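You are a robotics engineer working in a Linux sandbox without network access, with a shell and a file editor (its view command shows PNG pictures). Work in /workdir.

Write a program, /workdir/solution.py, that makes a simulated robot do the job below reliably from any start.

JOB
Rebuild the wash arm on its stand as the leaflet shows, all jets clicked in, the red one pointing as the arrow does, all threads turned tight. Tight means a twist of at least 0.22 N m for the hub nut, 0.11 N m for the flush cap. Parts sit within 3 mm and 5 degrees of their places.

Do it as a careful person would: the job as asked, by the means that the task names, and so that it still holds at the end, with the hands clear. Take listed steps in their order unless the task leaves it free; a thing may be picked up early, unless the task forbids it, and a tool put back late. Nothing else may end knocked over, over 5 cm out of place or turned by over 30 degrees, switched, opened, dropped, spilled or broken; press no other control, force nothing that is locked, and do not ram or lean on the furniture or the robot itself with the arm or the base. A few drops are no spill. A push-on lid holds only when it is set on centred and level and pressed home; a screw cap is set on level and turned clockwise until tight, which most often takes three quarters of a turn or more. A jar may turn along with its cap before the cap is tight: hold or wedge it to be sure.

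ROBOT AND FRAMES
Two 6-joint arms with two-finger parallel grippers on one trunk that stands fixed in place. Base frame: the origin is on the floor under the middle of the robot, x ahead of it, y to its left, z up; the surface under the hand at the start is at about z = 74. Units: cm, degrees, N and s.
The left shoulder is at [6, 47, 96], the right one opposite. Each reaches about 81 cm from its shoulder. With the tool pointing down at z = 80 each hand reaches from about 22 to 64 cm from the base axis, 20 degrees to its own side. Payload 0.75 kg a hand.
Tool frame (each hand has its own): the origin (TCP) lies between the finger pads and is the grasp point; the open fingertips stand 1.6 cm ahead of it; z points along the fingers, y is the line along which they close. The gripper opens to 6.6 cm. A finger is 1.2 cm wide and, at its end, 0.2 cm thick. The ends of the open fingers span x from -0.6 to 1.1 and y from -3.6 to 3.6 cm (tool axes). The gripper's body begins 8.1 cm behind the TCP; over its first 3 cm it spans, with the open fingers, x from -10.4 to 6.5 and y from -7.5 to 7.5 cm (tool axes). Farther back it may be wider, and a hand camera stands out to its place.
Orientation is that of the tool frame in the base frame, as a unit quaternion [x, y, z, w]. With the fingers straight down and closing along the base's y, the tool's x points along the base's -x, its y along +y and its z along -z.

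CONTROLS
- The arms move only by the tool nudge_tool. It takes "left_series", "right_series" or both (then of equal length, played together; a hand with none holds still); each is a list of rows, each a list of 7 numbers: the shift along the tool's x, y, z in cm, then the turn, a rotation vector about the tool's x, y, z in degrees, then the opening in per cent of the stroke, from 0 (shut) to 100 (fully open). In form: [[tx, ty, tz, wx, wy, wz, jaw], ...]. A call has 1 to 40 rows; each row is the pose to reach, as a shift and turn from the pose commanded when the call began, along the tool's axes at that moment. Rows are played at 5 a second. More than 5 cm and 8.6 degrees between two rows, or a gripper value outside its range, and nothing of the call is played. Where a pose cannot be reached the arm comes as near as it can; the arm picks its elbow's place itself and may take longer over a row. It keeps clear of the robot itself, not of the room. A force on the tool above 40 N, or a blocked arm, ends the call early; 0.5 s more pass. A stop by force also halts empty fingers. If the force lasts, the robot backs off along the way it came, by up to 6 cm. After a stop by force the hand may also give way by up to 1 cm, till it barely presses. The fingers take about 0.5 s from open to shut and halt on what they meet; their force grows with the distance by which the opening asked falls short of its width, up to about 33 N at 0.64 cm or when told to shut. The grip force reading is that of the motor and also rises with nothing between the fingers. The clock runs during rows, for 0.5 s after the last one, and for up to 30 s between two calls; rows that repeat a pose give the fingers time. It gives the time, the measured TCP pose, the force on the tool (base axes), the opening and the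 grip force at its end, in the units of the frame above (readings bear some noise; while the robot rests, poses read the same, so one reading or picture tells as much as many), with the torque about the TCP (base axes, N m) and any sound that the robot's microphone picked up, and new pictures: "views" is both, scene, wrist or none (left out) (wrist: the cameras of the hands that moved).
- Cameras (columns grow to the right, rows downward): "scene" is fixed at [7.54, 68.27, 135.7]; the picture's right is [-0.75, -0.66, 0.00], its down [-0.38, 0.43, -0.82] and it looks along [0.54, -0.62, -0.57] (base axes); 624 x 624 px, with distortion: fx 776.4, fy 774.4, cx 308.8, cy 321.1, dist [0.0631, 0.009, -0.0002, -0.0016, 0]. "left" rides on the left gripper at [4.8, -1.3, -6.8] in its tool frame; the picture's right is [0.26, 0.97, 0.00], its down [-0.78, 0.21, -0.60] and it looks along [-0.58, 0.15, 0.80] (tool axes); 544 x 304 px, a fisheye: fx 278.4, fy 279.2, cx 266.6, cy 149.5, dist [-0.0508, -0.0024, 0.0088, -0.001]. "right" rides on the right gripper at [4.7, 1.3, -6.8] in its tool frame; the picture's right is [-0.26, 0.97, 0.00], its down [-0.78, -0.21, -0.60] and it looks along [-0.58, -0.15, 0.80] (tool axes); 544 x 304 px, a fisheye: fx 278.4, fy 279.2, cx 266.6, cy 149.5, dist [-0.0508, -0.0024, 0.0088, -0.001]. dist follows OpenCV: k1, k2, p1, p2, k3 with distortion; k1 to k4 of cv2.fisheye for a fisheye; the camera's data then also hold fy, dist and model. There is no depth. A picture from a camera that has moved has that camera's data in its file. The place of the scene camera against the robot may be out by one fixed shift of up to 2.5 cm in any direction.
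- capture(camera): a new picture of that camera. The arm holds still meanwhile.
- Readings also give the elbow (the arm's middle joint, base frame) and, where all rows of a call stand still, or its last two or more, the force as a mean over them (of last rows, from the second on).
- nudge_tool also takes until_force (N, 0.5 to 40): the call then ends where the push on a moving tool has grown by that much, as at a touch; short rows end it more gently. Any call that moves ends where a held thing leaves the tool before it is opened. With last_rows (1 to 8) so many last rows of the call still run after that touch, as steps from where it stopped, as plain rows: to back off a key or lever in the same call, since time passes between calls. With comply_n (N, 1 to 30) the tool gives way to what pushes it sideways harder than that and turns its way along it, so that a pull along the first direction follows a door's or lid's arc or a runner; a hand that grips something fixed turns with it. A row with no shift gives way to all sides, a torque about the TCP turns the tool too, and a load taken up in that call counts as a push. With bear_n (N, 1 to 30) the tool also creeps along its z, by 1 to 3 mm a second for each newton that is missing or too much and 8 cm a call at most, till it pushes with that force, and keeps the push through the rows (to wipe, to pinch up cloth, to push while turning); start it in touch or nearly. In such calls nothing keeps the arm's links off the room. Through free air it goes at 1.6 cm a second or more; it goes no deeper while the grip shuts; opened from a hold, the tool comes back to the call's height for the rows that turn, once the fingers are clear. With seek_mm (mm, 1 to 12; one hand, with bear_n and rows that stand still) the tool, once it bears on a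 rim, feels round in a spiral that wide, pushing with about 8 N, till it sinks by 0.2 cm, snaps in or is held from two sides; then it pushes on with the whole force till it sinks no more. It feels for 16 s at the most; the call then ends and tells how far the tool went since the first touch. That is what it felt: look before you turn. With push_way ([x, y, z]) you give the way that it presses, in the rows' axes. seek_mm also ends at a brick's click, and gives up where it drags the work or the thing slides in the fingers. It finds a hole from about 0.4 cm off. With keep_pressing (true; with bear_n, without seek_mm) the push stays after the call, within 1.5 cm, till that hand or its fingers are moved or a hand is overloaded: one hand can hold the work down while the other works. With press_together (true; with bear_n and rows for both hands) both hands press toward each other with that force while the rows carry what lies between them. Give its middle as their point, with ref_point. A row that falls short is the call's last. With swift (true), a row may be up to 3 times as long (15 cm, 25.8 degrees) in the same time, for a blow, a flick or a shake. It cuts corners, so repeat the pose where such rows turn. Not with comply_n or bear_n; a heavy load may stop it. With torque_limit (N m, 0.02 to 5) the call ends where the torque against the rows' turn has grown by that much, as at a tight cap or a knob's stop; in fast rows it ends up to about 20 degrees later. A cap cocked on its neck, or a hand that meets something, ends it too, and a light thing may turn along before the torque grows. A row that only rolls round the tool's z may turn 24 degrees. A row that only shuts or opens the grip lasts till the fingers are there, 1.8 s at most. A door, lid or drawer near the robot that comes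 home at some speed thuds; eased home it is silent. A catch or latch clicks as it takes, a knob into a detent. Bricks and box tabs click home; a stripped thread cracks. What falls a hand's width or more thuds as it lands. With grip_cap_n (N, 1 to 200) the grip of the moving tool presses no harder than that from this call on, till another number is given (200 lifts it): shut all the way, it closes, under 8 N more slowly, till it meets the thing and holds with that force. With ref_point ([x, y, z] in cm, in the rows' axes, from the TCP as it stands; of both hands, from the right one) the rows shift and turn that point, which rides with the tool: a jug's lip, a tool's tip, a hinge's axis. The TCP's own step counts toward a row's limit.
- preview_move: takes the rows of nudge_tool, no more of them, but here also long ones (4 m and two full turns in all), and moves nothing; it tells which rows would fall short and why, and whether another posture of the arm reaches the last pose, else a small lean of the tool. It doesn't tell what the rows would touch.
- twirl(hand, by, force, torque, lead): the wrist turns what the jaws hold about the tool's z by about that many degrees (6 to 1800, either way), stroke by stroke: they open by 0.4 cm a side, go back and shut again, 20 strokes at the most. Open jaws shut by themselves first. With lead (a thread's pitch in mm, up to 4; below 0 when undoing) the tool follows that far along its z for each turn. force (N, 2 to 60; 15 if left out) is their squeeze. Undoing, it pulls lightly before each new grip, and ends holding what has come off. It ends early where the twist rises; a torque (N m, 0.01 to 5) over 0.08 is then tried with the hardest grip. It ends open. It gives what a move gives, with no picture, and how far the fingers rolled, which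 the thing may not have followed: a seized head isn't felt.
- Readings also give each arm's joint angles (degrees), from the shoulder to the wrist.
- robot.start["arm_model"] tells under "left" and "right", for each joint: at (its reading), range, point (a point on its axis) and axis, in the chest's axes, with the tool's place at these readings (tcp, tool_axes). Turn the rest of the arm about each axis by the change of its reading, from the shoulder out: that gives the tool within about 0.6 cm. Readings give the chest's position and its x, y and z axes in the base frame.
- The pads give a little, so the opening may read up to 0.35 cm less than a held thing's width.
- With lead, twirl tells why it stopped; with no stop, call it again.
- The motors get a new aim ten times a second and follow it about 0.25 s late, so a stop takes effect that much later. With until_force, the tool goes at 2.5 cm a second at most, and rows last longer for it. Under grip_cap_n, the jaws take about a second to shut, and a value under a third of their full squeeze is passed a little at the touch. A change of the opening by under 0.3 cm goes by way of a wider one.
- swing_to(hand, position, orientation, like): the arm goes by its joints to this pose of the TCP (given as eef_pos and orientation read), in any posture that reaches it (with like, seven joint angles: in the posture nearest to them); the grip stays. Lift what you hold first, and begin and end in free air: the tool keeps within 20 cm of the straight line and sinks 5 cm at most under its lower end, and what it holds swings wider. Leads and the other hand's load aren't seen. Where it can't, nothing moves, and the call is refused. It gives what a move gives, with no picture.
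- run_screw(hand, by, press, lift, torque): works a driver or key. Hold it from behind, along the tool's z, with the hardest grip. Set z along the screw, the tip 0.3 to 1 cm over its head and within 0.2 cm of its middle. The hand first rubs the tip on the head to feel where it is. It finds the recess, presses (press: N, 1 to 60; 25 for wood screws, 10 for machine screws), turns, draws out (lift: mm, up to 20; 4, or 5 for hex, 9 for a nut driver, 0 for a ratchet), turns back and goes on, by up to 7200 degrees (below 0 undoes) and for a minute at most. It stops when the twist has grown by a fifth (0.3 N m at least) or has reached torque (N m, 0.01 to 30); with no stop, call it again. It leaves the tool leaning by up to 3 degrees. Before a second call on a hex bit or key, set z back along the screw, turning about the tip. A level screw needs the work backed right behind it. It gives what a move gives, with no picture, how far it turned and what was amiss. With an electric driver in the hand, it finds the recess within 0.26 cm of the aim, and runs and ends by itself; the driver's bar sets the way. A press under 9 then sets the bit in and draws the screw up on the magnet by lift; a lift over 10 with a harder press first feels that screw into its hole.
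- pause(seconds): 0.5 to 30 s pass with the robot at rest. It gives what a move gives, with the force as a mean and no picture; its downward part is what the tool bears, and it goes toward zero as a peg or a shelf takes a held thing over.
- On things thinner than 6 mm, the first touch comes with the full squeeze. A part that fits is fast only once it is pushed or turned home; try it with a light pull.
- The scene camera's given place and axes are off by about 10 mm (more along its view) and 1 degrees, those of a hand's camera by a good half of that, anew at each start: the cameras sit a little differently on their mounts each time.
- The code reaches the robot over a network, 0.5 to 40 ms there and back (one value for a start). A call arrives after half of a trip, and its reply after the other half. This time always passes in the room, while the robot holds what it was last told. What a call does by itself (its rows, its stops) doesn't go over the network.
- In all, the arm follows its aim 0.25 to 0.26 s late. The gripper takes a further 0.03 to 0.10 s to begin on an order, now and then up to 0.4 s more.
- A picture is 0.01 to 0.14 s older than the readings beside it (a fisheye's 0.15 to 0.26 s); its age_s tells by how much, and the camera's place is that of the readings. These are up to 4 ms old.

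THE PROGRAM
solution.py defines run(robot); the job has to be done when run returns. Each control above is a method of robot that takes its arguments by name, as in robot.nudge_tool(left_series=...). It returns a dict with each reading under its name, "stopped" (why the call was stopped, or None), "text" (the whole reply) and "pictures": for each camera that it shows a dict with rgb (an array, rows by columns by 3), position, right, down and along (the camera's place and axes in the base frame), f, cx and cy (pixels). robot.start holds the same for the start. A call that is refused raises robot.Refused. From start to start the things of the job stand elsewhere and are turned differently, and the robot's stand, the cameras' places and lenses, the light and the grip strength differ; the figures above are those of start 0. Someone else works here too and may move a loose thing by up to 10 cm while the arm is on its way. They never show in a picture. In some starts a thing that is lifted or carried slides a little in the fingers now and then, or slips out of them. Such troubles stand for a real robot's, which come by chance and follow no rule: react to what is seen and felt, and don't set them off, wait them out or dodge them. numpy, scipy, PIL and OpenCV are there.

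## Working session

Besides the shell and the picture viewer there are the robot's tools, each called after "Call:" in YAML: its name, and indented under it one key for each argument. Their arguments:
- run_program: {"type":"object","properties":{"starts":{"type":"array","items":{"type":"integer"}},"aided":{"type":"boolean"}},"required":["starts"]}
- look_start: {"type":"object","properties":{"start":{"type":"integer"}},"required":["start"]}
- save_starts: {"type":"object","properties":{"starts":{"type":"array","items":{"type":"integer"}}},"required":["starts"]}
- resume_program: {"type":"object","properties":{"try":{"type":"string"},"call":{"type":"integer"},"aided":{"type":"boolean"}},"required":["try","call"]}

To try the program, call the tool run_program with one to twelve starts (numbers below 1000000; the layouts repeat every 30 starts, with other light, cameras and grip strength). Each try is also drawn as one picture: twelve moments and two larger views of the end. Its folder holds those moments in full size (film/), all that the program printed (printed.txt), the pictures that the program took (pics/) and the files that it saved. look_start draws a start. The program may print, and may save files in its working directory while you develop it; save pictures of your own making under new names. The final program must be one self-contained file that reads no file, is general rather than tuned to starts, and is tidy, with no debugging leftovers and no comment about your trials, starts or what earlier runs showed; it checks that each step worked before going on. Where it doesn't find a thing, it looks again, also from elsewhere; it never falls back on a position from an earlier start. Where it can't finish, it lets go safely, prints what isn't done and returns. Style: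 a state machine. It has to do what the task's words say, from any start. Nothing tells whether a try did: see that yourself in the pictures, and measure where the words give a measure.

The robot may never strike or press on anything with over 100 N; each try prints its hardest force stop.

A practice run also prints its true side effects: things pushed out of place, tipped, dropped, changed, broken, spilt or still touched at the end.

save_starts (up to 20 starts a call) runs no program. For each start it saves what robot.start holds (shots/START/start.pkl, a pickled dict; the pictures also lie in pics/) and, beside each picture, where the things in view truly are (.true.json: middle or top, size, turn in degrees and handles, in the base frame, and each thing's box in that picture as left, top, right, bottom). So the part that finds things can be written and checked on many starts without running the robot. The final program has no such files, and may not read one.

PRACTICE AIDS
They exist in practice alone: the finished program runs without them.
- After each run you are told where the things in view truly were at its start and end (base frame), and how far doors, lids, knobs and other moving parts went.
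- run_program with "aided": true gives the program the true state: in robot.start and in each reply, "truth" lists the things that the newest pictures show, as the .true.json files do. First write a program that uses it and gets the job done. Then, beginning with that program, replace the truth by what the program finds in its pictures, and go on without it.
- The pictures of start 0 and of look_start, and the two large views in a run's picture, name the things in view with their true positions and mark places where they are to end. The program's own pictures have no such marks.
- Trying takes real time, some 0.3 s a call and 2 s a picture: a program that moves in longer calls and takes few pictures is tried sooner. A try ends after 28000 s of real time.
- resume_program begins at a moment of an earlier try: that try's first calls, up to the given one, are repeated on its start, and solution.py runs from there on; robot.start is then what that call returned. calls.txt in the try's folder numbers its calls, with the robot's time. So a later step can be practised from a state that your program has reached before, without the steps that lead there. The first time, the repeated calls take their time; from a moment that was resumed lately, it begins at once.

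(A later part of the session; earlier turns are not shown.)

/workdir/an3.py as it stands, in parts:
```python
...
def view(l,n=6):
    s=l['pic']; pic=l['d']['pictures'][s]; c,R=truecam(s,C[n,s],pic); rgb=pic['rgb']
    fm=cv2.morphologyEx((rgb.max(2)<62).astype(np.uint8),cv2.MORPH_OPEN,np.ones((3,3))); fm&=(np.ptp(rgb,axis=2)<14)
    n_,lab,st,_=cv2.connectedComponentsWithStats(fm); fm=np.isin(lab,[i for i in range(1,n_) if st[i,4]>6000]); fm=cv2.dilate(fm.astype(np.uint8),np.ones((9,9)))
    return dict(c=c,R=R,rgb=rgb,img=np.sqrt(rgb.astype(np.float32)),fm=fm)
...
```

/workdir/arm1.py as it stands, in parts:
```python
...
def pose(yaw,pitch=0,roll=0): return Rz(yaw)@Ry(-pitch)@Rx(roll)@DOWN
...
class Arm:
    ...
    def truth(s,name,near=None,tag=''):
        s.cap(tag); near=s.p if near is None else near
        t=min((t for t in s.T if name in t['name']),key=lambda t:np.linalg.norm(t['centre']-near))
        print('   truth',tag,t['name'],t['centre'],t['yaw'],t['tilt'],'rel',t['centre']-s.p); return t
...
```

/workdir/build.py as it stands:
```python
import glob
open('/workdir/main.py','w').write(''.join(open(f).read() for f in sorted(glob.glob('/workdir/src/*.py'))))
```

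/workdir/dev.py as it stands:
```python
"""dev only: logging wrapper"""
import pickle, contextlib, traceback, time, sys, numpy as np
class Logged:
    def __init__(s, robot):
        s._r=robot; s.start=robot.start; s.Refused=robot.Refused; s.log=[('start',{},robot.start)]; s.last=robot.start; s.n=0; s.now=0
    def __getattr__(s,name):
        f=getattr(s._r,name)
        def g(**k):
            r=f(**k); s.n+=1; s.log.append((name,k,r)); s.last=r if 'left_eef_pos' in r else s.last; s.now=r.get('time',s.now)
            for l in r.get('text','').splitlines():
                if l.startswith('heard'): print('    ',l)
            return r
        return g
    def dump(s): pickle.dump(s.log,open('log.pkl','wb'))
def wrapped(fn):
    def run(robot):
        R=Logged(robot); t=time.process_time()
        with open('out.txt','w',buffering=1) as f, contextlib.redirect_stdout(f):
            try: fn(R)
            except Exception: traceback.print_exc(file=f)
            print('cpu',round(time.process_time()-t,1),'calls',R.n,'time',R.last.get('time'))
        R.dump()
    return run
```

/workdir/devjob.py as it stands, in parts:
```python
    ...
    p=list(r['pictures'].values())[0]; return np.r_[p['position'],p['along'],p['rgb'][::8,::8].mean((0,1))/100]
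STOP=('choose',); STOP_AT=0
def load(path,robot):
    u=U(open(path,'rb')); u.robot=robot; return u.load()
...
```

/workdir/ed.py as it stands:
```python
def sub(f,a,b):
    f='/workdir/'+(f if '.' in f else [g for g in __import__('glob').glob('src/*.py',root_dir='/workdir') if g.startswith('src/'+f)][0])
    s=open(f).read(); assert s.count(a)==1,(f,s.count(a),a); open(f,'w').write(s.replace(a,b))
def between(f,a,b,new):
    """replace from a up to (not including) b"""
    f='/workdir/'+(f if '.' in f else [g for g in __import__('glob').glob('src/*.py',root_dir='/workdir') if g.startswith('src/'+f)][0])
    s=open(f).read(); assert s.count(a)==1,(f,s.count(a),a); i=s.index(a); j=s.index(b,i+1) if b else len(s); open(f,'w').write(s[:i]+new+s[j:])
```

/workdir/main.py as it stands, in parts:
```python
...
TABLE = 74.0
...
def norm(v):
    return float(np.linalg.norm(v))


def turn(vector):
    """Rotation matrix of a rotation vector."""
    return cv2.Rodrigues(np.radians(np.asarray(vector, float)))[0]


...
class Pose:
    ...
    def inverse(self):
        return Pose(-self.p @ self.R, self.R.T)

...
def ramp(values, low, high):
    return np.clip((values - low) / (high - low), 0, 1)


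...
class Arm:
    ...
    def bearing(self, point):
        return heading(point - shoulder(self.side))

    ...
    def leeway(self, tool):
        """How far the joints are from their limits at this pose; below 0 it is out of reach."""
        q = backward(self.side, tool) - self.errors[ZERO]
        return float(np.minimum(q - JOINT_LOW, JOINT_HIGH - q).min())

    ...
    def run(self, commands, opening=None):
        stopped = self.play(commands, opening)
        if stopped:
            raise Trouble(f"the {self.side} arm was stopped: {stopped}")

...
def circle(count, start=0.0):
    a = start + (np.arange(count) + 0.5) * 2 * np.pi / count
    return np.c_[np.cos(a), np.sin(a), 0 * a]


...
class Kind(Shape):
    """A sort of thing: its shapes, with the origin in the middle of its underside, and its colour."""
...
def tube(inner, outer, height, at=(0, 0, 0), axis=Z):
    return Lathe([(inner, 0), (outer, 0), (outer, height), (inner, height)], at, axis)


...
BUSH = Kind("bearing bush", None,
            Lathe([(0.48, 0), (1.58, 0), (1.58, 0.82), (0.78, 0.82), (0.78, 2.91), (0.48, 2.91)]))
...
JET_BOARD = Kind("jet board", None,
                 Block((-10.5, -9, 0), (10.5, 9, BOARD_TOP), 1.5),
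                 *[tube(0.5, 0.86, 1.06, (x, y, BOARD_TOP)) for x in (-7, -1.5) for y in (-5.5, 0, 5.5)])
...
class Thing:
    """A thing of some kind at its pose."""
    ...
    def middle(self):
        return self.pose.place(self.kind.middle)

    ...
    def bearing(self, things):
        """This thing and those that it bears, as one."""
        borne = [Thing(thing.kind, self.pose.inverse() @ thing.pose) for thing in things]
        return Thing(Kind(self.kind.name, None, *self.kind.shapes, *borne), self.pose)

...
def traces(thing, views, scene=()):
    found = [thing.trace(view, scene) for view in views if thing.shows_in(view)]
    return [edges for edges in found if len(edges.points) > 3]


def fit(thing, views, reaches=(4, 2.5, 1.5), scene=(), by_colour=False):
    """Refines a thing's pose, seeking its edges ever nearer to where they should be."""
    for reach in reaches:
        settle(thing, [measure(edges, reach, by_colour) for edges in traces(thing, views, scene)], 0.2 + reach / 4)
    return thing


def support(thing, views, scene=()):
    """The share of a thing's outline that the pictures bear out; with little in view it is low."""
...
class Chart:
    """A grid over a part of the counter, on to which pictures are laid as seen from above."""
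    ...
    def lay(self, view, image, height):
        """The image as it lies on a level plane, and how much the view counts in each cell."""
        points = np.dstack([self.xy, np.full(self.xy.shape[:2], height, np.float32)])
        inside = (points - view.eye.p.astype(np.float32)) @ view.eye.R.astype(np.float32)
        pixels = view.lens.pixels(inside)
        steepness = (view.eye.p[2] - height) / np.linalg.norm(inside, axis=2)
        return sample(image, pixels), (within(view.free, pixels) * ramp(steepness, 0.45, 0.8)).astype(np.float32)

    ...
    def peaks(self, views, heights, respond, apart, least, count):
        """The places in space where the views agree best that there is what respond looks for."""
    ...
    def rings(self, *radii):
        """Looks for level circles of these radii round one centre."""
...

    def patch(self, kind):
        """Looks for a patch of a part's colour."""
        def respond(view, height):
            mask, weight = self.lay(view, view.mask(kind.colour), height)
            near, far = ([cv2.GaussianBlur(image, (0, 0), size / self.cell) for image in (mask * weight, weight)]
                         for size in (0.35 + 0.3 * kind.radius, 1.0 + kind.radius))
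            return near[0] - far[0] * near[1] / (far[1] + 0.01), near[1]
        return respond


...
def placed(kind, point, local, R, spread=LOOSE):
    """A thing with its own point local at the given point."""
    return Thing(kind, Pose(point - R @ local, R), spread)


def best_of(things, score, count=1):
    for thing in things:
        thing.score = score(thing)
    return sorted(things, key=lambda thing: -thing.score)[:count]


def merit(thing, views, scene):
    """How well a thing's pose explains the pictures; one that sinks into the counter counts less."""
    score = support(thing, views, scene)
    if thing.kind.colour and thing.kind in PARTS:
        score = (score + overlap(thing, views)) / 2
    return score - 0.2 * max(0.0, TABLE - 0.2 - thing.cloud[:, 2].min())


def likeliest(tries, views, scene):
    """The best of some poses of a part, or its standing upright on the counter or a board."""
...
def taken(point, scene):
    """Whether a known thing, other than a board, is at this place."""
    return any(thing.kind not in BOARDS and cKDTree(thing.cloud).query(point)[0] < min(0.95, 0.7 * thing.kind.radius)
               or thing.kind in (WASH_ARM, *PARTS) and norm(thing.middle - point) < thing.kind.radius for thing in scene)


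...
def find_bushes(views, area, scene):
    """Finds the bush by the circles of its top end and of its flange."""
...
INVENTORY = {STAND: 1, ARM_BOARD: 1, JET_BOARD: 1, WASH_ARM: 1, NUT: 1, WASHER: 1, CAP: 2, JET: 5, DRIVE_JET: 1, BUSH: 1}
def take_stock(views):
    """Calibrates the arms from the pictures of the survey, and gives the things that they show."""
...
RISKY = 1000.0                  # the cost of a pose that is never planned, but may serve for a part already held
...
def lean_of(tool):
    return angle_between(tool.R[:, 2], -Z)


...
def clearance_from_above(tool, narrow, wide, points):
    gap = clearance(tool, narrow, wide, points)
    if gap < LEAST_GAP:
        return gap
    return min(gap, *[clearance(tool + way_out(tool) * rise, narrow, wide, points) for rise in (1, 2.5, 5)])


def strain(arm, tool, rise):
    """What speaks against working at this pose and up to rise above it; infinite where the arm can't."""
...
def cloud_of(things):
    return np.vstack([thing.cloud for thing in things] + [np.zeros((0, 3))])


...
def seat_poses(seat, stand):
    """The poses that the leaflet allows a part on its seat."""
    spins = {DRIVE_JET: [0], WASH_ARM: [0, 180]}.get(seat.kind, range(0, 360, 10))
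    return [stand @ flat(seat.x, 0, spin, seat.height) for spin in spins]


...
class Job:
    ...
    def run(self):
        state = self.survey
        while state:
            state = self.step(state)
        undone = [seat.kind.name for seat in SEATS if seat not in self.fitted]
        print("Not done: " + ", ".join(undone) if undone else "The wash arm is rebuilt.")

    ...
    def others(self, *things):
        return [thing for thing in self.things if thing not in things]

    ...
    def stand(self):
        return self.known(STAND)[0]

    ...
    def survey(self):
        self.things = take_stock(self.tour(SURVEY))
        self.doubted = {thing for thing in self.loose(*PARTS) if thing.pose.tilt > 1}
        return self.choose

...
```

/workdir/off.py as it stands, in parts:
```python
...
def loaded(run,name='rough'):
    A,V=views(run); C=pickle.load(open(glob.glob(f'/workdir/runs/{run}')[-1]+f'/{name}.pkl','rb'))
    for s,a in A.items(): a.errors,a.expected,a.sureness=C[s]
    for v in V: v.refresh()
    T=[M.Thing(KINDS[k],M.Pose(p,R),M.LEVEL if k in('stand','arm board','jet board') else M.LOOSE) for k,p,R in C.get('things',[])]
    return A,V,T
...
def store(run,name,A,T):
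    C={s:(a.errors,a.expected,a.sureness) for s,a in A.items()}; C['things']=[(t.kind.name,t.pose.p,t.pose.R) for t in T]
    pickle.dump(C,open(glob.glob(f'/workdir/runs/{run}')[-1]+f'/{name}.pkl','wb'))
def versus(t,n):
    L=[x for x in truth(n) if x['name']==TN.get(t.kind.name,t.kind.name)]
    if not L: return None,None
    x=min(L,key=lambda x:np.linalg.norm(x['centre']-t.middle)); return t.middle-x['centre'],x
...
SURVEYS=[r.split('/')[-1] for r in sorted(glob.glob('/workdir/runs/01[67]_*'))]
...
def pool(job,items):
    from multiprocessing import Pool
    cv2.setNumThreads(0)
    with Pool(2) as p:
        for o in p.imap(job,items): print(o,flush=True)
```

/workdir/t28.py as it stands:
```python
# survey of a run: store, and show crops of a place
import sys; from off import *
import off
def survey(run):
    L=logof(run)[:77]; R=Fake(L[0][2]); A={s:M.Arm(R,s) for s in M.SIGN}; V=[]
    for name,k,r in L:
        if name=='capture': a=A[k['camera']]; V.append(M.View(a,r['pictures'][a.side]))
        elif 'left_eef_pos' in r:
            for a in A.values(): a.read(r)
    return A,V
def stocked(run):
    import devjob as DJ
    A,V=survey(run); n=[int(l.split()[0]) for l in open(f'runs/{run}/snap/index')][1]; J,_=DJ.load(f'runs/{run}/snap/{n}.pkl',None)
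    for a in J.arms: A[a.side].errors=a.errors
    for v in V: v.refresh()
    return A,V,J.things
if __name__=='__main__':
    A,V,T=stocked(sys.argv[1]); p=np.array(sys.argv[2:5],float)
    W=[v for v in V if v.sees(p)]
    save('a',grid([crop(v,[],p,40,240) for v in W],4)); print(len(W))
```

Call:
run_program:
  starts: [135,138,140,141,144,145,146,147,149]

```text
start 135: the program ran to its end; ended at 117 s after 76 calls; force stops 0; side effects: none; picture: runs/033_start135/film.png
truly, at the start (base frame, cm): service stand middle [55.2, 4.4, 78.7], turned 74.0 degrees; bearing bush middle [54.4, 45.8, 75.5], turned 27.0 degrees; wash arm middle [46.2, 35.8, 76.6], turned -87.0 degrees; thrust washer middle [33.0, 12.8, 74.4], turned 147.0 degrees; hub nut middle [71.1, 20.7, 75.8], turned -91.0 degrees; flush cap middle [42.0, -41.3, 75.5], turned -51.0 degrees; flush cap middle [57.0, -30.6, 75.9], turned -54.0 degrees; spray jet middle [56.0, -39.1, 76.2], turned -87.0 degrees; spray jet middle [57.3, -43.9, 75.4], turned 103.0 degrees; spray jet middle [59.1, -22.3, 76.2], turned 124.0 degrees; spray jet middle [35.2, -37.6, 75.4], turned -102.0 degrees; spray jet middle [44.7, -2.1, 75.4], turned 179.0 degrees; drive jet middle [55.4, -12.1, 75.4], turned 122.0 degrees; jet board middle [52.0, -31.0, 74.9], turned -90.0 degrees; arm board middle [57.0, 29.0, 74.7], turned -90.0 degrees
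truly, at the end (base frame, cm): service stand middle [55.2, 4.4, 78.7], turned 74.0 degrees; bearing bush middle [54.4, 45.8, 75.5], turned 27.0 degrees; wash arm middle [46.2, 35.8, 76.6], turned -87.0 degrees; thrust washer middle [33.0, 12.8, 74.4], turned 147.0 degrees; hub nut middle [71.1, 20.7, 75.8], turned -91.0 degrees; flush cap middle [57.0, -30.6, 75.9], turned -54.0 degrees; spray jet middle [56.0, -39.1, 76.2], turned -87.0 degrees; spray jet middle [57.3, -43.9, 75.4], turned 103.0 degrees; spray jet middle [59.1, -22.3, 76.2], turned 124.0 degrees; spray jet middle [35.2, -37.6, 75.4], turned -102.0 degrees; spray jet middle [44.7, -2.1, 75.4], turned 179.0 degrees; drive jet middle [55.4, -12.1, 75.4], turned 122.0 degrees; jet board middle [52.0, -31.0, 74.9], turned -90.0 degrees; wash arm leaflet middle [79.1, -5.7, 87.3], turned -85.0 degrees; arm board middle [57.0, 29.0, 74.7], turned -90.0 degrees

start 138: the program ran to its end; ended at 117 s after 76 calls; force stops 0; side effects: none; picture: runs/033_start138/film.png
truly, at the start (base frame, cm): service stand middle [43.8, -4.2, 78.7], turned -179.0 degrees; bearing bush middle [40.4, 5.7, 75.5], turned 129.0 degrees; wash arm middle [41.1, 18.0, 75.7], turned -20.0 degrees; thrust washer middle [66.4, 28.5, 75.2], turned 158.0 degrees; hub nut middle [57.3, 36.2, 75.8], turned -10.0 degrees; flush cap middle [57.8, -10.9, 75.1], turned 97.0 degrees; flush cap middle [40.2, -26.3, 75.5], turned 30.0 degrees; spray jet middle [44.2, -13.3, 75.4], turned 128.0 degrees; spray jet middle [47.2, -17.5, 75.4], turned -4.0 degrees; spray jet middle [63.0, -30.5, 75.4], turned -49.0 degrees; spray jet middle [54.2, -31.3, 76.2], turned -19.0 degrees; spray jet middle [49.7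, -42.8, 75.4], turned -105.0 degrees; drive jet middle [36.0, -39.1, 75.4], turned -107.0 degrees; jet board middle [52.0, -31.0, 74.9], turned -90.0 degrees; wash arm leaflet middle [76.8, -12.0, 87.3], turned -94.0 degrees; arm board middle [55.5, 30.3, 74.7], turned -93.0 degrees
truly, at the end (base frame, cm): service stand middle [43.8, -4.2, 78.7], turned -179.0 degrees; bearing bush middle [40.4, 5.7, 75.5], turned 129.0 degrees; wash arm middle [41.1, 18.0, 75.7], turned -20.0 degrees; thrust washer middle [66.4, 28.5, 75.2], turned 158.0 degrees; hub nut middle [57.3, 36.2, 75.8], turned -10.0 degrees; flush cap middle [57.8, -10.9, 75.1], turned 97.0 degrees; flush cap middle [40.2, -26.3, 75.5], turned 30.0 degrees; spray jet middle [44.2, -13.3, 75.4], turned 128.0 degrees; spray jet middle [47.2, -17.5, 75.4], turned -4.0 degrees; spray jet middle [63.0, -30.5, 75.4], turned -49.0 degrees; spray jet middle [54.2, -31.3, 76.2], turned -19.0 degrees; spray jet middle [49.7, -42.8, 75.4], turned -105.0 degrees; drive jet middle [36.0, -39.1, 75.4], turned -107.0 degrees; jet board middle [52.0, -31.0, 74.9], turned -90.0 degrees; wash arm leaflet middle [76.8, -12.0, 87.3], turned -94.0 degrees; arm board middle [55.5, 30.3, 74.7], turned -93.0 degrees

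start 140: the program ran to its end; ended at 119 s after 76 calls; force stops 0; side effects: none; picture: runs/033_start140/film.png
truly, at the start (base frame, cm): service stand middle [40.1, 0.3, 78.7], turned 5.0 degrees; bearing bush middle [74.0, 35.6, 76.3], turned 178.0 degrees; wash arm middle [41.5, 38.6, 76.2], turned -126.0 degrees; thrust washer middle [57.7, 25.7, 75.2], turned -150.0 degrees; hub nut middle [74.6, 29.7, 75.8], turned 156.0 degrees; flush cap middle [31.2, -20.4, 75.1], turned -124.0 degrees; flush cap middle [37.0, -13.5, 75.1], turned -95.0 degrees; spray jet middle [65.0, -27.0, 75.4], turned 37.0 degrees; spray jet middle [47.6, -44.8, 75.4], turned 26.0 degrees; spray jet middle [53.5, -10.6, 75.4], turned -162.0 degrees; spray jet middle [61.3, -18.1, 75.4], turned 120.0 degrees; spray jet middle [64.7, -17.4, 75.4], turned -65.0 degrees; drive jet middle [50.9, -27.7, 76.2], turned -173.0 degrees
truly, at the end (base frame, cm): service stand middle [40.1, 0.3, 78.7], turned 5.0 degrees; bearing bush middle [74.0, 35.6, 76.3], turned 178.0 degrees; wash arm middle [41.5, 38.6, 76.2], turned -126.0 degrees; thrust washer middle [57.7, 25.7, 75.2], turned -150.0 degrees; hub nut middle [74.6, 29.7, 75.8], turned 156.0 degrees; flush cap middle [31.2, -20.4, 75.1], turned -124.0 degrees; flush cap middle [37.0, -13.5, 75.1], turned -95.0 degrees; spray jet middle [65.0, -27.0, 75.4], turned 37.0 degrees; spray jet middle [53.5, -10.6, 75.4], turned -162.0 degrees; spray jet middle [61.3, -18.1, 75.4], turned 120.0 degrees; spray jet middle [64.7, -17.4, 75.4], turned -65.0 degrees; drive jet middle [50.9, -27.7, 76.2], turned -173.0 degrees; jet board middle [52.0, -31.0, 74.9], turned -90.0 degrees; wash arm leaflet middle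 [78.8, -7.4, 87.3], turned -94.0 degrees; arm board middle [59.3, 29.0, 74.7], turned -91.0 degrees

start 141: the program ran to its end; ended at 118 s after 76 calls; force stops 0; side effects: none; picture: runs/033_start141/film.png
truly, at the start (base frame, cm): service stand middle [40.2, 0.7, 78.7], turned -40.0 degrees; bearing bush middle [50.3, 15.9, 75.5], turned -149.0 degrees; wash arm middle [47.6, 29.5, 76.5], turned 154.0 degrees; thrust washer middle [40.9, 15.1, 74.4], turned 148.0 degrees; hub nut middle [51.9, 44.6, 75.0], turned 103.0 degrees; flush cap middle [56.9, -24.0, 75.9], turned 83.0 degrees; flush cap middle [32.4, -41.9, 75.1], turned 20.0 degrees; spray jet middle [65.7, -22.7, 75.4], turned -102.0 degrees; spray jet middle [66.4, -27.8, 75.4], turned -145.0 degrees; spray jet middle [66.1, -33.6, 75.4], turned -178.0 degrees; spray jet middle [52.2, -44.3, 75.4], turned 176.0 degrees; spray jet middle [36.2, -26.6, 75.4], turned -162.0 degrees; drive jet middle [60.6, -34.1, 76.2], turned 79.0 degrees; jet board middle [52.0, -31.0, 74.9], turned -90.0 degrees; arm board middle [57.0, 29.0, 74.7], turned -90.0 degrees
truly, at the end (base frame, cm): service stand middle [40.2, 0.7, 78.7], turned -40.0 degrees; bearing bush middle [50.3, 15.9, 75.5], turned -149.0 degrees; wash arm middle [47.6, 29.5, 76.5], turned 154.0 degrees; thrust washer middle [40.9, 15.1, 74.4], turned 148.0 degrees; hub nut middle [51.9, 44.6, 75.0], turned 103.0 degrees; flush cap middle [56.9, -24.0, 75.9], turned 83.0 degrees; flush cap middle [32.4, -41.9, 75.1], turned 20.0 degrees; spray jet middle [65.7, -22.7, 75.4], turned -102.0 degrees; spray jet middle [66.4, -27.8, 75.4], turned -145.0 degrees; spray jet middle [66.1, -33.6, 75.4], turned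 -178.0 degrees; spray jet middle [36.2, -26.6, 75.4], turned -162.0 degrees; drive jet middle [60.6, -34.1, 76.2], turned 79.0 degrees; jet board middle [52.0, -31.0, 74.9], turned -90.0 degrees; wash arm leaflet middle [80.8, -7.8, 87.3], turned -89.0 degrees; arm board middle [57.0, 29.0, 74.7], turned -90.0 degrees

start 144: the program ran to its end; ended at 118 s after 76 calls; force stops 0; side effects: none; picture: runs/033_start144/film.png
truly, at the start (base frame, cm): service stand middle [50.7, -2.4, 78.7], turned -164.0 degrees; bearing bush middle [39.8, 35.1, 76.0], turned -25.0 degrees; wash arm middle [53.8, 27.3, 77.0], turned -2.0 degrees; thrust washer middle [59.9, 44.3, 74.4], turned 15.0 degrees; hub nut middle [38.9, 14.5, 75.0], turned -165.0 degrees; flush cap middle [34.1, -19.3, 75.1], turned -31.0 degrees; flush cap middle [49.3, -44.2, 75.1], turned 12.0 degrees; spray jet middle [35.5, -34.0, 75.4], turned -76.0 degrees; spray jet middle [40.8, -15.7, 75.4], turned 7.0 degrees; spray jet middle [60.4, -40.8, 75.4], turned -106.0 degrees; spray jet middle [35.8, -30.5, 75.4], turned -61.0 degrees; spray jet middle [50.4, -39.6, 76.2], turned -99.0 degrees; drive jet middle [64.2, -39.5, 75.4], turned 92.0 degrees; jet board middle [52.0, -31.0, 74.9], turned -90.0 degrees; wash arm leaflet middle [80.2, -11.5, 87.3], turned -89.0 degrees; arm board middle [57.1, 28.4, 74.7], turned -92.0 degrees
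truly, at the end (base frame, cm): service stand middle [50.7, -2.4, 78.7], turned -164.0 degrees; bearing bush middle [39.8, 35.1, 76.0], turned -25.0 degrees; wash arm middle [53.8, 27.3, 77.0], turned -2.0 degrees; thrust washer middle [59.9, 44.3, 74.4], turned 15.0 degrees; hub nut middle [38.9, 14.5, 75.0], turned -165.0 degrees; flush cap middle [34.1, -19.3, 75.1], turned -31.0 degrees; flush cap middle [49.3, -44.2, 75.1], turned 12.0 degrees; spray jet middle [35.5, -34.0, 75.4], turned -76.0 degrees; spray jet middle [40.8, -15.7, 75.4], turned 7.0 degrees; spray jet middle [60.4, -40.8, 75.4], turned -106.0 degrees; spray jet middle [35.8, -30.5, 75.4], turned -61.0 degrees; spray jet middle [50.4, -39.6, 76.2], turned -99.0 degrees; drive jet middle [64.2, -39.5, 75.4], turned 92.0 degrees; jet board middle [52.0, -31.0, 74.9], turned -90.0 degrees; wash arm leaflet middle [80.2, -11.5, 87.3], turned -89.0 degrees; arm board middle [57.1, 28.4, 74.7], turned -92.0 degrees

start 145: the program ran to its end; ended at 119 s after 76 calls; force stops 0; side effects: none; picture: runs/033_start145/film.png
truly, at the start (base frame, cm): service stand middle [52.4, -6.1, 78.7], turned 99.0 degrees; bearing bush middle [37.5, 10.6, 75.5], turned -102.0 degrees; wash arm middle [58.8, 39.0, 76.5], turned -90.0 degrees; thrust washer middle [37.6, 43.5, 74.4], turned 97.0 degrees; hub nut middle [47.7, 31.2, 75.8], turned -4.0 degrees; flush cap middle [35.3, -27.3, 75.1], turned -26.0 degrees; flush cap middle [38.5, -44.4, 75.1], turned -70.0 degrees; spray jet middle [69.0, -36.7, 74.8], turned 88.0 degrees; spray jet middle [48.0, -27.6, 76.2], turned -84.0 degrees; spray jet middle [37.2, -20.2, 75.4], turned -76.0 degrees; spray jet middle [43.6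, -43.4, 75.4], turned -81.0 degrees; spray jet middle [36.7, -9.3, 75.4], turned 83.0 degrees; drive jet middle [40.8, 3.1, 75.4], turned 176.0 degrees; arm board middle [59.1, 29.1, 74.7], turned -90.0 degrees; jet board middle [52.0, -31.0, 74.9], turned -90.0 degrees
truly, at the end (base frame, cm): service stand middle [52.4, -6.1, 78.7], turned 99.0 degrees; bearing bush middle [37.5, 10.6, 75.5], turned -102.0 degrees; wash arm middle [58.8, 39.0, 76.5], turned -90.0 degrees; thrust washer middle [37.6, 43.5, 74.4], turned 97.0 degrees; hub nut middle [47.7, 31.2, 75.8], turned -4.0 degrees; flush cap middle [35.3, -27.3, 75.1], turned -26.0 degrees; flush cap middle [38.5, -44.4, 75.1], turned -70.0 degrees; spray jet middle [69.0, -36.7, 74.8], turned 88.0 degrees; spray jet middle [48.0, -27.6, 76.2], turned -84.0 degrees; spray jet middle [37.2, -20.2, 75.4], turned -76.0 degrees; spray jet middle [43.6, -43.4, 75.4], turned -81.0 degrees; spray jet middle [36.7, -9.3, 75.4], turned 83.0 degrees; drive jet middle [40.8, 3.1, 75.4], turned 176.0 degrees; jet board middle [52.0, -31.0, 74.9], turned -90.0 degrees; wash arm leaflet middle [77.1, -11.5, 87.3], turned -91.0 degrees; arm board middle [59.1, 29.1, 74.7], turned -90.0 degrees

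start 146: the program ran to its end; ended at 117 s after 76 calls; force stops 0; side effects: none; picture: runs/033_start146/film.png
truly, at the start (base frame, cm): service stand middle [39.8, 2.8, 78.7], turned 149.0 degrees; bearing bush middle [46.6, 37.3, 76.3], turned -146.0 degrees; wash arm middle [62.7, 39.2, 76.5], turned -90.0 degrees; thrust washer middle [69.2, 34.5, 75.2], turned -67.0 degrees; hub nut middle [61.4, 17.6, 75.0], turned -1.0 degrees; flush cap middle [37.8, -33.8, 75.1], turned 141.0 degrees; flush cap middle [52.8, -41.9, 75.1], turned 94.0 degrees; spray jet middle [38.4, -25.9, 75.4], turned 104.0 degrees; spray jet middle [37.6, -40.5, 75.4], turned -141.0 degrees; spray jet middle [61.2, -43.9, 75.4], turned -73.0 degrees; spray jet middle [54.1, -32.4, 76.2], turned 128.0 degrees; drive jet middle [57.5, -44.3, 75.4], turned 37.0 degrees; jet board middle [53.6, -28.1, 74.9], turned -100.0 degrees; arm board middle [58.7, 29.6, 74.7], turned -88.0 degrees
truly, at the end (base frame, cm): service stand middle [39.8, 2.8, 78.7], turned 149.0 degrees; bearing bush middle [46.6, 37.3, 76.3], turned -146.0 degrees; wash arm middle [62.7, 39.2, 76.5], turned -90.0 degrees; thrust washer middle [69.2, 34.5, 75.2], turned -67.0 degrees; hub nut middle [61.4, 17.6, 75.0], turned -1.0 degrees; flush cap middle [37.8, -33.8, 75.1], turned 141.0 degrees; flush cap middle [52.8, -41.9, 75.1], turned 94.0 degrees; spray jet middle [38.4, -25.9, 75.4], turned 104.0 degrees; spray jet middle [37.6, -40.5, 75.4], turned -141.0 degrees; spray jet middle [61.1, -13.6, 75.4], turned -46.0 degrees; spray jet middle [54.1, -32.4, 76.2], turned 128.0 degrees; jet board middle [53.6, -28.1, 74.9], turned -100.0 degrees; wash arm leaflet middle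 [80.0, -12.7, 87.3], turned -87.0 degrees; arm board middle [58.7, 29.6, 74.7], turned -88.0 degrees

start 147: the program ran to its end; ended at 117 s after 76 calls; force stops 0; side effects: none; picture: runs/033_start147/film.png
truly, at the start (base frame, cm): service stand middle [38.2, -4.9, 78.7], turned 175.0 degrees; bearing bush middle [58.5, 11.4, 75.5], turned 170.0 degrees; wash arm middle [56.7, 20.5, 77.1], turned 173.0 degrees; thrust washer middle [71.7, 33.2, 75.1], turned 20.0 degrees; hub nut middle [33.7, 14.7, 75.0], turned 174.0 degrees; flush cap middle [44.1, -17.5, 75.1], turned 38.0 degrees; flush cap middle [68.2, -51.5, 75.1], turned -113.0 degrees; spray jet middle [60.2, -1.4, 75.4], turned 62.0 degrees; spray jet middle [56.9, -44.5, 76.2], turned 89.0 degrees; spray jet middle [61.0, -22.6, 75.4], turned -83.0 degrees; spray jet middle [57.8, -26.8, 76.2], turned 175.0 degrees; spray jet middle [48.9, -45.9, 75.4], turned 142.0 degrees; drive jet middle [54.7, -50.7, 75.4], turned -86.0 degrees; jet board middle [51.8, -36.0, 74.9], turned -87.0 degrees
truly, at the end (base frame, cm): service stand middle [38.2, -4.9, 78.7], turned 175.0 degrees; bearing bush middle [58.5, 11.4, 75.5], turned 170.0 degrees; wash arm middle [56.7, 20.5, 77.1], turned 173.0 degrees; thrust washer middle [71.7, 33.2, 75.1], turned 20.0 degrees; hub nut middle [33.7, 14.7, 75.0], turned 174.0 degrees; flush cap middle [44.1, -17.5, 75.1], turned 38.0 degrees; flush cap middle [68.2, -51.5, 75.1], turned -113.0 degrees; spray jet middle [60.2, -1.4, 75.4], turned 62.0 degrees; spray jet middle [56.9, -44.5, 76.2], turned 89.0 degrees; spray jet middle [61.0, -22.6, 75.4], turned -83.0 degrees; spray jet middle [57.8, -26.8, 76.2], turned 175.0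 degrees; spray jet middle [48.9, -45.9, 75.4], turned 142.0 degrees; drive jet middle [54.7, -50.7, 75.4], turned -86.0 degrees; jet board middle [51.8, -36.0, 74.9], turned -87.0 degrees; wash arm leaflet middle [76.9, -19.4, 87.3], turned -98.0 degrees; arm board middle [57.0, 24.0, 74.7], turned -90.0 degrees

start 149: the program ran to its end; ended at 117 s after 76 calls; force stops 0; side effects: none; picture: runs/033_start149/film.png
truly, at the start (base frame, cm): service stand middle [53.2, -9.8, 78.7], turned -66.0 degrees; bearing bush middle [68.4, 8.0, 75.5], turned -175.0 degrees; wash arm middle [46.2, 16.9, 76.7], turned -2.0 degrees; thrust washer middle [46.6, 28.9, 75.2], turned -19.0 degrees; hub nut middle [54.8, 26.1, 75.8], turned -83.0 degrees; flush cap middle [68.9, -29.1, 75.1], turned 28.0 degrees; flush cap middle [53.0, -38.7, 75.9], turned -109.0 degrees; spray jet middle [41.9, -10.2, 75.4], turned 51.0 degrees; spray jet middle [49.2, -49.6, 75.4], turned 116.0 degrees; spray jet middle [59.3, -48.2, 75.4], turned -17.0 degrees; spray jet middle [69.2, -40.9, 75.4], turned 110.0 degrees; spray jet middle [43.8, -29.6, 75.4], turned -55.0 degrees; drive jet middle [40.7, -17.4, 75.4], turned -56.0 degrees; arm board middle [62.6, 23.7, 74.7], turned -90.0 degrees; jet board middle [57.0, -36.0, 74.9], turned -90.0 degrees
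truly, at the end (base frame, cm): service stand middle [53.2, -9.8, 78.7], turned -66.0 degrees; bearing bush middle [68.4, 8.0, 75.5], turned -175.0 degrees; wash arm middle [46.2, 16.9, 76.7], turned -2.0 degrees; thrust washer middle [46.6, 28.9, 75.2], turned -19.0 degrees; hub nut middle [54.8, 26.1, 75.8], turned -83.0 degrees; flush cap middle [68.9, -29.1, 75.1], turned 28.0 degrees; spray jet middle [41.9, -10.2, 75.4], turned 51.0 degrees; spray jet middle [49.2, -49.6, 75.4], turned 116.0 degrees; spray jet middle [59.3, -48.2, 75.4], turned -17.0 degrees; spray jet middle [43.8, -29.6, 75.4], turned -55.0 degrees; drive jet middle [40.7, -17.4, 75.4], turned -56.0 degrees; jet board middle [57.0, -36.0, 74.9], turned -90.0 degrees; wash arm leaflet middle [84.1, -8.4, 87.3], turned -92.0 degrees
```

```bash
cd /workdir
sed -i "s/^STOP=('choose',); STOP_AT=0/STOP=(); STOP_AT=0/" devjob.py
cat > t31.py <<'EOF'
# stock-taking on all surveys vs truth. arg 'new' recomputes
import sys,os; from t28 import *
RUNS=SURVEYS+[r.split('/')[-1] for r in sorted(glob.glob('/workdir/runs/03[23]_*'))]+['031_start103','031_start97','026_start88']
def job(run):
    if 'new' in sys.argv or run[:3] in('016','017'):
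        if 'new' in sys.argv: A,V=survey(run); T=M.take_stock(V)
        else: A,V,T=loaded(run,'fine')
    else: A,V,T=stocked(run)
    store(run,'fine',A,T); n=lay(run); D=[(t,versus(t,n)[0]) for t in T]; off=np.median([d for t,d in D if d is not None],0); out=[]
    for k,c in M.INVENTORY.items():
        if sum(t.kind is k for t in T)<c: out.append('MISSING '+k.name)
    for t,d in D:
        if d is not None and M.norm(d-off)>0.8 and t.kind not in M.BOARDS: out.append('%s at %s off %s'%(t.kind.name,t.middle.round(1),(d-off).round(1)))
        elif t.pose.tilt>1 and t.kind in M.PARTS: out.append('%s t%.0f'%(t.kind.name.split()[-1],t.pose.tilt))
    return '%s L%d '%(run,n)+'; '.join(out)
if __name__=='__main__': pool(job,[r for r in RUNS if not any(a.isdigit() for a in sys.argv) or str(lay(r)) in sys.argv])
EOF
export OMP_NUM_THREADS=1 OPENBLAS_NUM_THREADS=1; time python3 t31.py
cat > t30.py <<'EOF'
import main as M, devjob as DJ, numpy as np
J,n=DJ.load('runs/031_start102/snap/249.pkl',None); arm=J.arm
for p in M.seat_poses(J.seat,J.stand.pose)[::3]:
    t=p@J.held.inverse()
    print('%.1f %.1f %.2f %.1f'%(arm.leeway(t),arm.leeway(t+M.Z*5.8),M.clearance_from_above(t,3.04,4.04,M.cloud_of(J.others(J.part))),M.lean_of(t)),M.strain(arm,t,5.8))
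EOF
python3 t30.py
```

```text
016_start31 L1 nut t17; cap t95; jet t90; jet t58
016_start37 L7 jet t90
016_start38 L8 washer t16; jet t90; bush t19
017_start39 L9 jet t91
017_start42 L12 washer t27; cap t93
017_start43 L13 jet t168; bush t30
017_start46 L16 washer t31; jet t92
017_start47 L17 jet t72; jet t4
017_start49 L19 MISSING spray jet; cap t23; jet t91
017_start52 L22 nut t22; jet t89
017_start53 L23 jet t89
017_start58 L28 washer t21; jet t89; jet t91; bush t1
032_start120 L0 nut t18; bush t21
032_start122 L2 
032_start123 L3 washer t13; bush t24
032_start124 L4 washer t22
032_start125 L5 cap t20; spray jet at [ 46.1 -49.5  76.2] off [-12.2  -4.9   0. ]
032_start126 L6 MISSING spray jet; stand at [36.6 -0.3 78.6] off [-5.4 -0.6 -0. ]; wash arm at [54.8 26.9 77. ] off [-2.9 -2.1 -0. ]; hub nut at [56.4 11.4 74.9] off [-4.2 -2.3  0. ]; thrust washer at [50.7 13.1 74.4] off [-4.1 -1.8  0. ]
032_start130 L10 cap t1
032_start131 L11 
032_start134 L14 jet t25
033_start135 L15 cap t19
033_start138 L18 cap t21
033_start140 L20 
033_start141 L21 jet t2
033_start144 L24 bush t24
033_start145 L25 jet t92
033_start146 L26 spray jet at [ 61.6 -13.3  75.4] off [ 7.  18.9 -0.8]
033_start147 L27 washer t30
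033_start149 L29 
031_start103 L13 nut t5; jet t165; bearing bush at [71.6 27.8 76.2] off [32.1 -6.3  0.2]
031_start97 L7 jet t88
026_start88 L28 washer t21; jet t90; jet t88
-10.7 -10.7 0.32 8.2 inf
-10.7 -10.7 0.28 8.2 inf
-10.7 -10.7 0.29 8.2 inf
-10.7 -10.7 0.30 8.2 inf
-10.7 -10.7 0.31 8.2 inf
-10.7 -10.7 0.31 8.2 inf
-10.7 -10.7 0.32 8.2 inf
-10.7 -10.7 0.28 8.2 inf
-4.3 -10.7 0.29 8.2 inf
0.4 -10.3 0.30 8.2 inf
5.1 -10.7 0.31 8.2 inf
-10.7 -10.7 0.31 8.2 inf
real	0m4.407s
user	0m5.040s
sys	0m1.633s
```

```bash
cd /workdir && cat > e4.py <<'EOF'
from ed import *
between('f','def find_bushes(views, area, scene):','def find_wash_arms','''def find_bushes(views, area, scene):
    """Finds the bush by the circles of its bore and of its flange."""
    chart, tries = Chart(area, 0.12), []
    leans = [np.eye(3)] + [turn(lean * axis) for lean in (15, 30) for axis in circle(8)]
    sockets = [Thing(Kind("socket", None, tube(0, 0.86, 1.06)), board.pose @ shape.frame)
               for board in scene if board.kind is JET_BOARD for shape in JET_BOARD.shapes[1:]]
    for radius, z in ((0.48, BUSH.height), (1.58, 0.82)):
        points = chart.peaks(views, TABLE + z + np.array([0, 0.35, 0.7]), chart.rings(radius), 1.5, 0.2, 40)
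        for point in [point for point in points if not taken(point, [*scene, *sockets])][:10]:
            tries += best_of([placed(BUSH, point, Z * z, R) for R in leans], lambda t: merit(t, views, scene))
    tries = best_of(tries, lambda thing: thing.score, 5)
    return [likeliest([fit(thing, views, (5, 3, 2, 1.5), scene)], views, scene) for thing in tries]


''')
EOF
python3 e4.py; python3 build.py; cat > t29.py <<'EOF'
import sys; from t31 import *
def job(run):
    A,V,T=loaded(run,'fine'); V=V[:24]; S=[t for t in T if t.kind is not M.BUSH]
    c=np.array([x for x in truth(lay(run)) if x['name']=='bearing bush'][0]['centre'])
    F=sorted(M.find_bushes(V,M.COUNTER,S),key=lambda t:-t.score)
    good=[t for t in F if M.norm(t.middle-c)<2.2]; bad=[t for t in F if t not in good]
    f=lambda t:'t%.0f %.2f'%(t.pose.tilt,t.score)
    return run+' good '+' | '.join(map(f,good[:2]))+'  BAD '+' | '.join(f(t)+str(t.middle.round()) for t in bad[:1])
pool(job,[r for r in RUNS if len(sys.argv)<2 or str(lay(r)) in sys.argv])
EOF
export OMP_NUM_THREADS=1 OPENBLAS_NUM_THREADS=1; time python3 t29.py
```

```text
016_start31 good t0 0.74 | t0 0.74  BAD t32 0.39[ 74. -22.  76.]
016_start37 good t0 0.72 | t0 0.72  BAD t42 0.37[ 78. -11.  76.]
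016_start38 good t19 0.62 | t19 0.62  BAD t32 0.44[ 75. -26.  76.]
017_start39 good t0 0.72 | t0 0.72  BAD t0 0.46[ 50. -46.  75.]
017_start42 good t0 0.73 | t0 0.73  BAD t32 0.41[ 72. -17.  76.]
017_start43 good t30 0.67 | t0 0.43  BAD t27 0.46[ 72. -23.  77.]
017_start46 good t0 0.72 | t0 0.72  BAD t3 0.37[ 55. -37.  75.]
017_start47 good t0 0.73 | t0 0.73  BAD t38 0.35[ 77. -29.  76.]
017_start49 good t0 0.66 | t0 0.66  BAD t4 0.43[ 55. -35.  74.]
017_start52 good t0 0.72 | t0 0.72  BAD t34 0.43[ 74. -31.  76.]
017_start53 good t0 0.74 | t0 0.74  BAD t28 0.38[ 69. -25.  76.]
017_start58 good t0 0.69 | t0 0.69  BAD t27 0.41[ 71. -24.  76.]
032_start120 good t21 0.73 | t21 0.73  BAD t33 0.41[ 73. -18.  76.]
032_start122 good t0 0.79 | t0 0.79  BAD t7 0.47[ 49. -47.  75.]
032_start123 good t24 0.69 | t24 0.69  BAD t29 0.42[ 70. -23.  76.]
032_start124 good t0 0.75 | t0 0.75  BAD t30 0.42[ 73. -23.  76.]
032_start125 good t0 0.66 | t0 0.65  BAD t10 0.40[ 45. -46.  75.]
032_start126 good t0 0.54 | t0 0.54  BAD t0 0.42[55. -3. 75.]
032_start130 good t0 0.76 | t0 0.76  BAD t34 0.40[ 72. -33.  76.]
032_start131 good t0 0.73 | t0 0.73  BAD t0 0.44[53. 37. 76.]
032_start134 good t0 0.77 | t0 0.77  BAD t29 0.42[ 74. -23.  77.]
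033_start135 good t0 0.75 | t0 0.75  BAD t35 0.41[ 75. -16.  76.]
033_start138 good t0 0.72 | t0 0.72  BAD t32 0.37[ 69. -27.  77.]
033_start140 good t0 0.77 | t0 0.77  BAD t36 0.36[ 72. -15.  76.]
033_start141 good t0 0.75 | t0 0.75  BAD t26 0.45[ 75. -26.  76.]
033_start144 good t24 0.60 | t20 0.51  BAD t37 0.40[ 74. -20.  76.]
033_start145 good t0 0.76 | t0 0.76  BAD t34 0.39[ 71. -19.  76.]
033_start146 good t0 0.66 | t0 0.65  BAD t18 0.33[ 74. -18.  76.]
033_start147 good t0 0.79 | t0 0.79  BAD t10 0.35[ 51. -41.  75.]
033_start149 good t0 0.69 | t0 0.69  BAD t2 0.43[ 55. -41.  74.]
031_start103 good   BAD t9 0.45[ 51. -36.  75.]
031_start97 good t0 0.76 | t0 0.76  BAD t42 0.36[ 79. -21.  76.]
026_start88 good t0 0.71 | t0 0.71  BAD t34 0.40[ 72. -15.  76.]
real	3m8.455s
user	5m50.814s
sys	0m11.622s
```

```bash
cd /workdir && cat > e5.py <<'EOF'
from ed import *
sub('f','''    def patch(self, kind):''','''    def pit(self, view, height):
        """Looks for a small dark spot with white all round."""
        image, weight = self.lay(view, cv2.GaussianBlur(view.rgb.min(2), (0, 0), 0.6), height)
        spot = np.ones((int(1.1 / self.cell) | 1,) * 2, np.uint8)
        ground = cv2.morphologyEx(image, cv2.MORPH_CLOSE, spot)
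        depth = (1 - image / (ground + 1)) * ramp(ground, 70, 140)
        return cv2.GaussianBlur(depth, (0, 0), 0.25 / self.cell) * weight, weight

    def patch(self, kind):''')
sub('f','''    for radius, z in ((0.48, BUSH.height), (1.58, 0.82)):
        points = chart.peaks(views, TABLE + z + np.array([0, 0.35, 0.7]), chart.rings(radius), 1.5, 0.2, 40)
''','''    for respond, z in ((chart.pit, BUSH.height), (chart.rings(1.58), 0.82)):
        points = chart.peaks(views, TABLE + z + np.array([0, 0.35, 0.7]), respond, 1.5, 0.12, 40)
''')
EOF
python3 e5.py; python3 build.py; cat > t32.py <<'EOF'
import sys; from t31 import *
def job(run):
    A,V,T=loaded(run,'fine'); V=V[:24]; S=[t for t in T if t.kind is not M.BUSH]
    c=np.array([x for x in truth(lay(run)) if x['name']=='bearing bush'][0]['centre']); chart=M.Chart(M.COUNTER,0.12); o=run
    S+=[M.Thing(M.Kind("socket", None, M.tube(0, 0.86, 1.06)), board.pose @ shape.frame) for board in S if board.kind is M.JET_BOARD for shape in M.JET_BOARD.shapes[1:]]
    for respond,z in ((chart.pit,2.91),(chart.rings(1.58),.82)):
        P=chart.peaks(V, 74 + z + np.array([0, 0.35, 0.7]), respond, 1.5, 0.12, 100); Q=[p for p in P if not M.taken(p,S)]
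        o+=' | n%d/%d rank %s'%(len(Q),len(P),[i for i,p in enumerate(Q) if M.norm((p-c)[:2])<2][:2])
    return o
pool(job,[r for r in RUNS if len(sys.argv)<2 or str(lay(r)) in sys.argv])
EOF
export OMP_NUM_THREADS=1 OPENBLAS_NUM_THREADS=1; time python3 t32.py 13 24 8 0 3 19 26 5 6 9; python3 t29.py 13 24
```

```text
016_start38 | n40/48 rank [0] | n68/100 rank [0]
017_start39 | n30/45 rank [7] | n72/100 rank [0]
017_start43 | n26/35 rank [0] | n77/100 rank [0]
017_start49 | n26/38 rank [3] | n73/100 rank [0]
032_start120 | n25/39 rank [10] | n70/100 rank [0]
032_start123 | n29/42 rank [0] | n74/100 rank [0]
032_start125 | n28/37 rank [0] | n75/100 rank [0]
032_start126 | n29/42 rank [6] | n76/100 rank [1]
033_start144 | n35/46 rank [0] | n73/100 rank [0]
033_start146 | n25/35 rank [0] | n70/100 rank [0]
031_start103 | n37/50 rank [4] | n72/100 rank [1]
017_start43 good t30 0.67  BAD t40 0.43[ 73. -19.  76.]
033_start144 good t24 0.60 | t20 0.51  BAD t30 0.38[ 74. -29.  76.]
031_start103 good   BAD t9 0.45[ 51. -36.  75.]
real	0m33.400s
user	0m57.659s
sys	0m3.277s
```

```bash
cd /workdir && cat > e6.py <<'EOF'
from ed import *
between('f','''        for point in [point for point in points if not taken(point, [*scene, *sockets])][:10]:''','''def find_wash_arms''','''        for point in [point for point in points if not taken(point, [*scene, *sockets])][:5]:
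            tries += best_of([placed(BUSH, point, Z * z, R) for R in leans], lambda t: support(t, views, scene), 4)
    tries = best_of([fit(thing, views, (7, 5, 3), scene) for thing in tries], lambda t: merit(t, views, scene), 4)
    return [likeliest([fit(thing, views, (3, 2, 1.5), scene)], views, scene) for thing in tries]


''')
EOF
python3 e6.py; python3 build.py; export OMP_NUM_THREADS=1 OPENBLAS_NUM_THREADS=1; time python3 t29.py 13 24 8 0 3 19 6; grep -A16 "survey" runs/032_start126/out.txt | cut -c1-100; grep -A16 "survey" runs/017_start49/out.txt | cut -c1-100;  python3 -c "
from tools import *
for t in truth(19): print(t['name'],t['centre'])"
```

```text
016_start38 good t19 0.62 | t19 0.62  BAD 
017_start43 good t30 0.67 | t30 0.67  BAD 
017_start49 good t0 0.66 | t0 0.66  BAD 
032_start120 good t21 0.73 | t21 0.73  BAD 
032_start123 good t24 0.69 | t24 0.69  BAD 
032_start126 good t0 0.54 | t0 0.54  BAD 
033_start144 good t24 0.60 | t24 0.60  BAD 
031_start103 good t30 0.52 | t31 0.52  BAD 
[0 t=0] survey bearing bush 0.0 l 03:44:37
    stand [36.64 -0.31 78.59] tilt 0 yaw 106 0.58
    arm board [54.52 30.07 74.59] tilt 0 yaw -7 0.50
    jet board [ 52.44 -32.27  74.84] tilt 0 yaw 0 0.57
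    wash arm [54.79 26.91 77.04] tilt 1 yaw -1 0.63
    hub nut [56.42 11.36 74.95] tilt 0 yaw -0 0.59
    thrust washer [50.74 13.11 74.36] tilt 0 yaw -21 0.68
    flush cap [ 59.73 -25.83  75.67] tilt 0 yaw -21 0.61
    flush cap [ 59.03 -18.18  75.02] tilt 0 yaw 31 0.55
    spray jet [ 35.8  -26.32  75.37] tilt 0 yaw 14 0.79
    spray jet [ 41.7  -19.1   75.37] tilt 0 yaw -25 0.77
    drive jet [ 37.   -16.53  75.34] tilt 0 yaw -127 0.68
    bearing bush [60.08 -0.14 75.44] tilt 0 yaw 8 0.50
[76 t=117.6] choose bearing bush 0.0 r 03:50:13
cpu 43.0 calls 76 time 117.6
service stand [58.7, -11.4, 78.7]
bearing bush [48.2, 9.2, 75.5]
wash arm [53.9, 22.8, 76.9]
thrust washer [47.1, 37.5, 74.4]
hub nut [76.1, 28.1, 75.8]
flush cap [68.5, -34.7, 75.6]
flush cap [33.2, -47.9, 75.1]
spray jet [50.0, -25.3, 75.4]
spray jet [56.1, -51.4, 75.5]
spray jet [62.5, -22.5, 75.4]
spray jet [40.8, -18.5, 75.4]
spray jet [57.9, -51.1, 74.8]
drive jet [61.5, -45.5, 75.4]
jet board [57.0, -36.0, 74.9]
arm board [62.2, 23.5, 74.7]
real	0m35.828s
user	1m6.500s
sys	0m2.488s
```

```bash
cd /workdir && cat > t33.py <<'EOF'
import sys; from t31 import *
def job(run):
    A,V,T=loaded(run,'fine'); V=V[:24]; W=T[0].bearing(T[1:]); 
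    s=[M.support(W,[v]) for v in V]
    st=[(M.support(T[0],[v],T),sum(e.weights.sum() for e in M.traces(T[0],[v],T))) for v in V]
    return '%s all %s stand %s'%(run,np.sort(s)[[0,1,2,3,12]],np.sort([a for a,w in st if w>60])[:4])
pool(job,[r for r in RUNS if len(sys.argv)<2 or str(lay(r)) in sys.argv])
EOF
export OMP_NUM_THREADS=1 OPENBLAS_NUM_THREADS=1; time python3 t33.py
```

```text
016_start31 all [0.55 0.64 0.65 0.65 0.71] stand [0.54 0.55 0.61 0.63]
016_start37 all [0.32 0.4  0.49 0.54 0.68] stand [0.44 0.52 0.59 0.6 ]
016_start38 all [0.55 0.57 0.57 0.61 0.68] stand [0.56 0.59 0.6  0.61]
017_start39 all [0.55 0.6  0.65 0.65 0.72] stand [0.61 0.65 0.66 0.68]
017_start42 all [0.   0.53 0.58 0.59 0.68] stand [0.48 0.54 0.56 0.59]
017_start43 all [0.43 0.44 0.45 0.48 0.67] stand [0.38 0.4  0.53 0.54]
017_start46 all [0.31 0.54 0.54 0.57 0.68] stand [0.28 0.46 0.47 0.48]
017_start47 all [0.   0.   0.56 0.58 0.66] stand [0.48 0.53 0.58 0.6 ]
017_start49 all [0.56 0.58 0.59 0.61 0.67] stand [0.46 0.5  0.52 0.54]
017_start52 all [0.4  0.56 0.56 0.61 0.72] stand [0.38 0.5  0.56 0.56]
017_start53 all [0.52 0.56 0.56 0.58 0.71] stand [0.52 0.62 0.64 0.68]
017_start58 all [0.45 0.47 0.48 0.56 0.69] stand [0.44 0.49 0.52 0.62]
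032_start120 all [0.67 0.68 0.69 0.7  0.75] stand [0.57 0.58 0.6  0.6 ]
032_start122 all [0.   0.58 0.67 0.69 0.74] stand [0.6  0.61 0.61 0.64]
032_start123 all [0.61 0.63 0.67 0.68 0.72] stand [0.56 0.62 0.62 0.64]
032_start124 all [0.64 0.66 0.67 0.68 0.73] stand [0.52 0.57 0.62 0.66]
032_start125 all [0.   0.59 0.61 0.62 0.7 ] stand [0.59 0.59 0.6  0.63]
032_start126 all [0.39 0.4  0.51 0.52 0.67] stand [0.07 0.55 0.6  0.6 ]
032_start130 all [0.   0.   0.66 0.67 0.72] stand [0.6  0.63 0.66 0.67]
032_start131 all [0.62 0.66 0.67 0.67 0.71] stand [0.56 0.56 0.58 0.58]
032_start134 all [0.65 0.67 0.67 0.69 0.74] stand [0.53 0.56 0.57 0.6 ]
033_start135 all [0.58 0.63 0.64 0.65 0.72] stand [0.52 0.54 0.55 0.57]
033_start138 all [0.65 0.66 0.67 0.67 0.69] stand [0.54 0.59 0.6  0.62]
033_start140 all [0.51 0.53 0.56 0.58 0.68] stand [0.61 0.62 0.63 0.64]
033_start141 all [0.69 0.71 0.72 0.73 0.75] stand [0.65 0.67 0.68 0.71]
033_start144 all [0.6  0.65 0.65 0.65 0.71] stand [0.54 0.55 0.56 0.56]
033_start145 all [0.62 0.64 0.65 0.66 0.71] stand [0.55 0.57 0.57 0.58]
033_start146 all [0.6  0.61 0.61 0.63 0.68] stand [0.54 0.57 0.59 0.59]
033_start147 all [0.   0.6  0.65 0.65 0.68] stand [0.54 0.58 0.6  0.63]
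033_start149 all [0.58 0.59 0.62 0.62 0.66] stand [0.51 0.53 0.55 0.58]
031_start103 all [0.64 0.64 0.65 0.65 0.72] stand [0.57 0.57 0.59 0.6 ]
031_start97 all [0.49 0.6  0.6  0.64 0.72] stand [0.53 0.62 0.64 0.65]
026_start88 all [0.48 0.52 0.53 0.57 0.66] stand [0.42 0.51 0.54 0.55]
real	0m13.240s
user	0m22.399s
sys	0m1.289s
```

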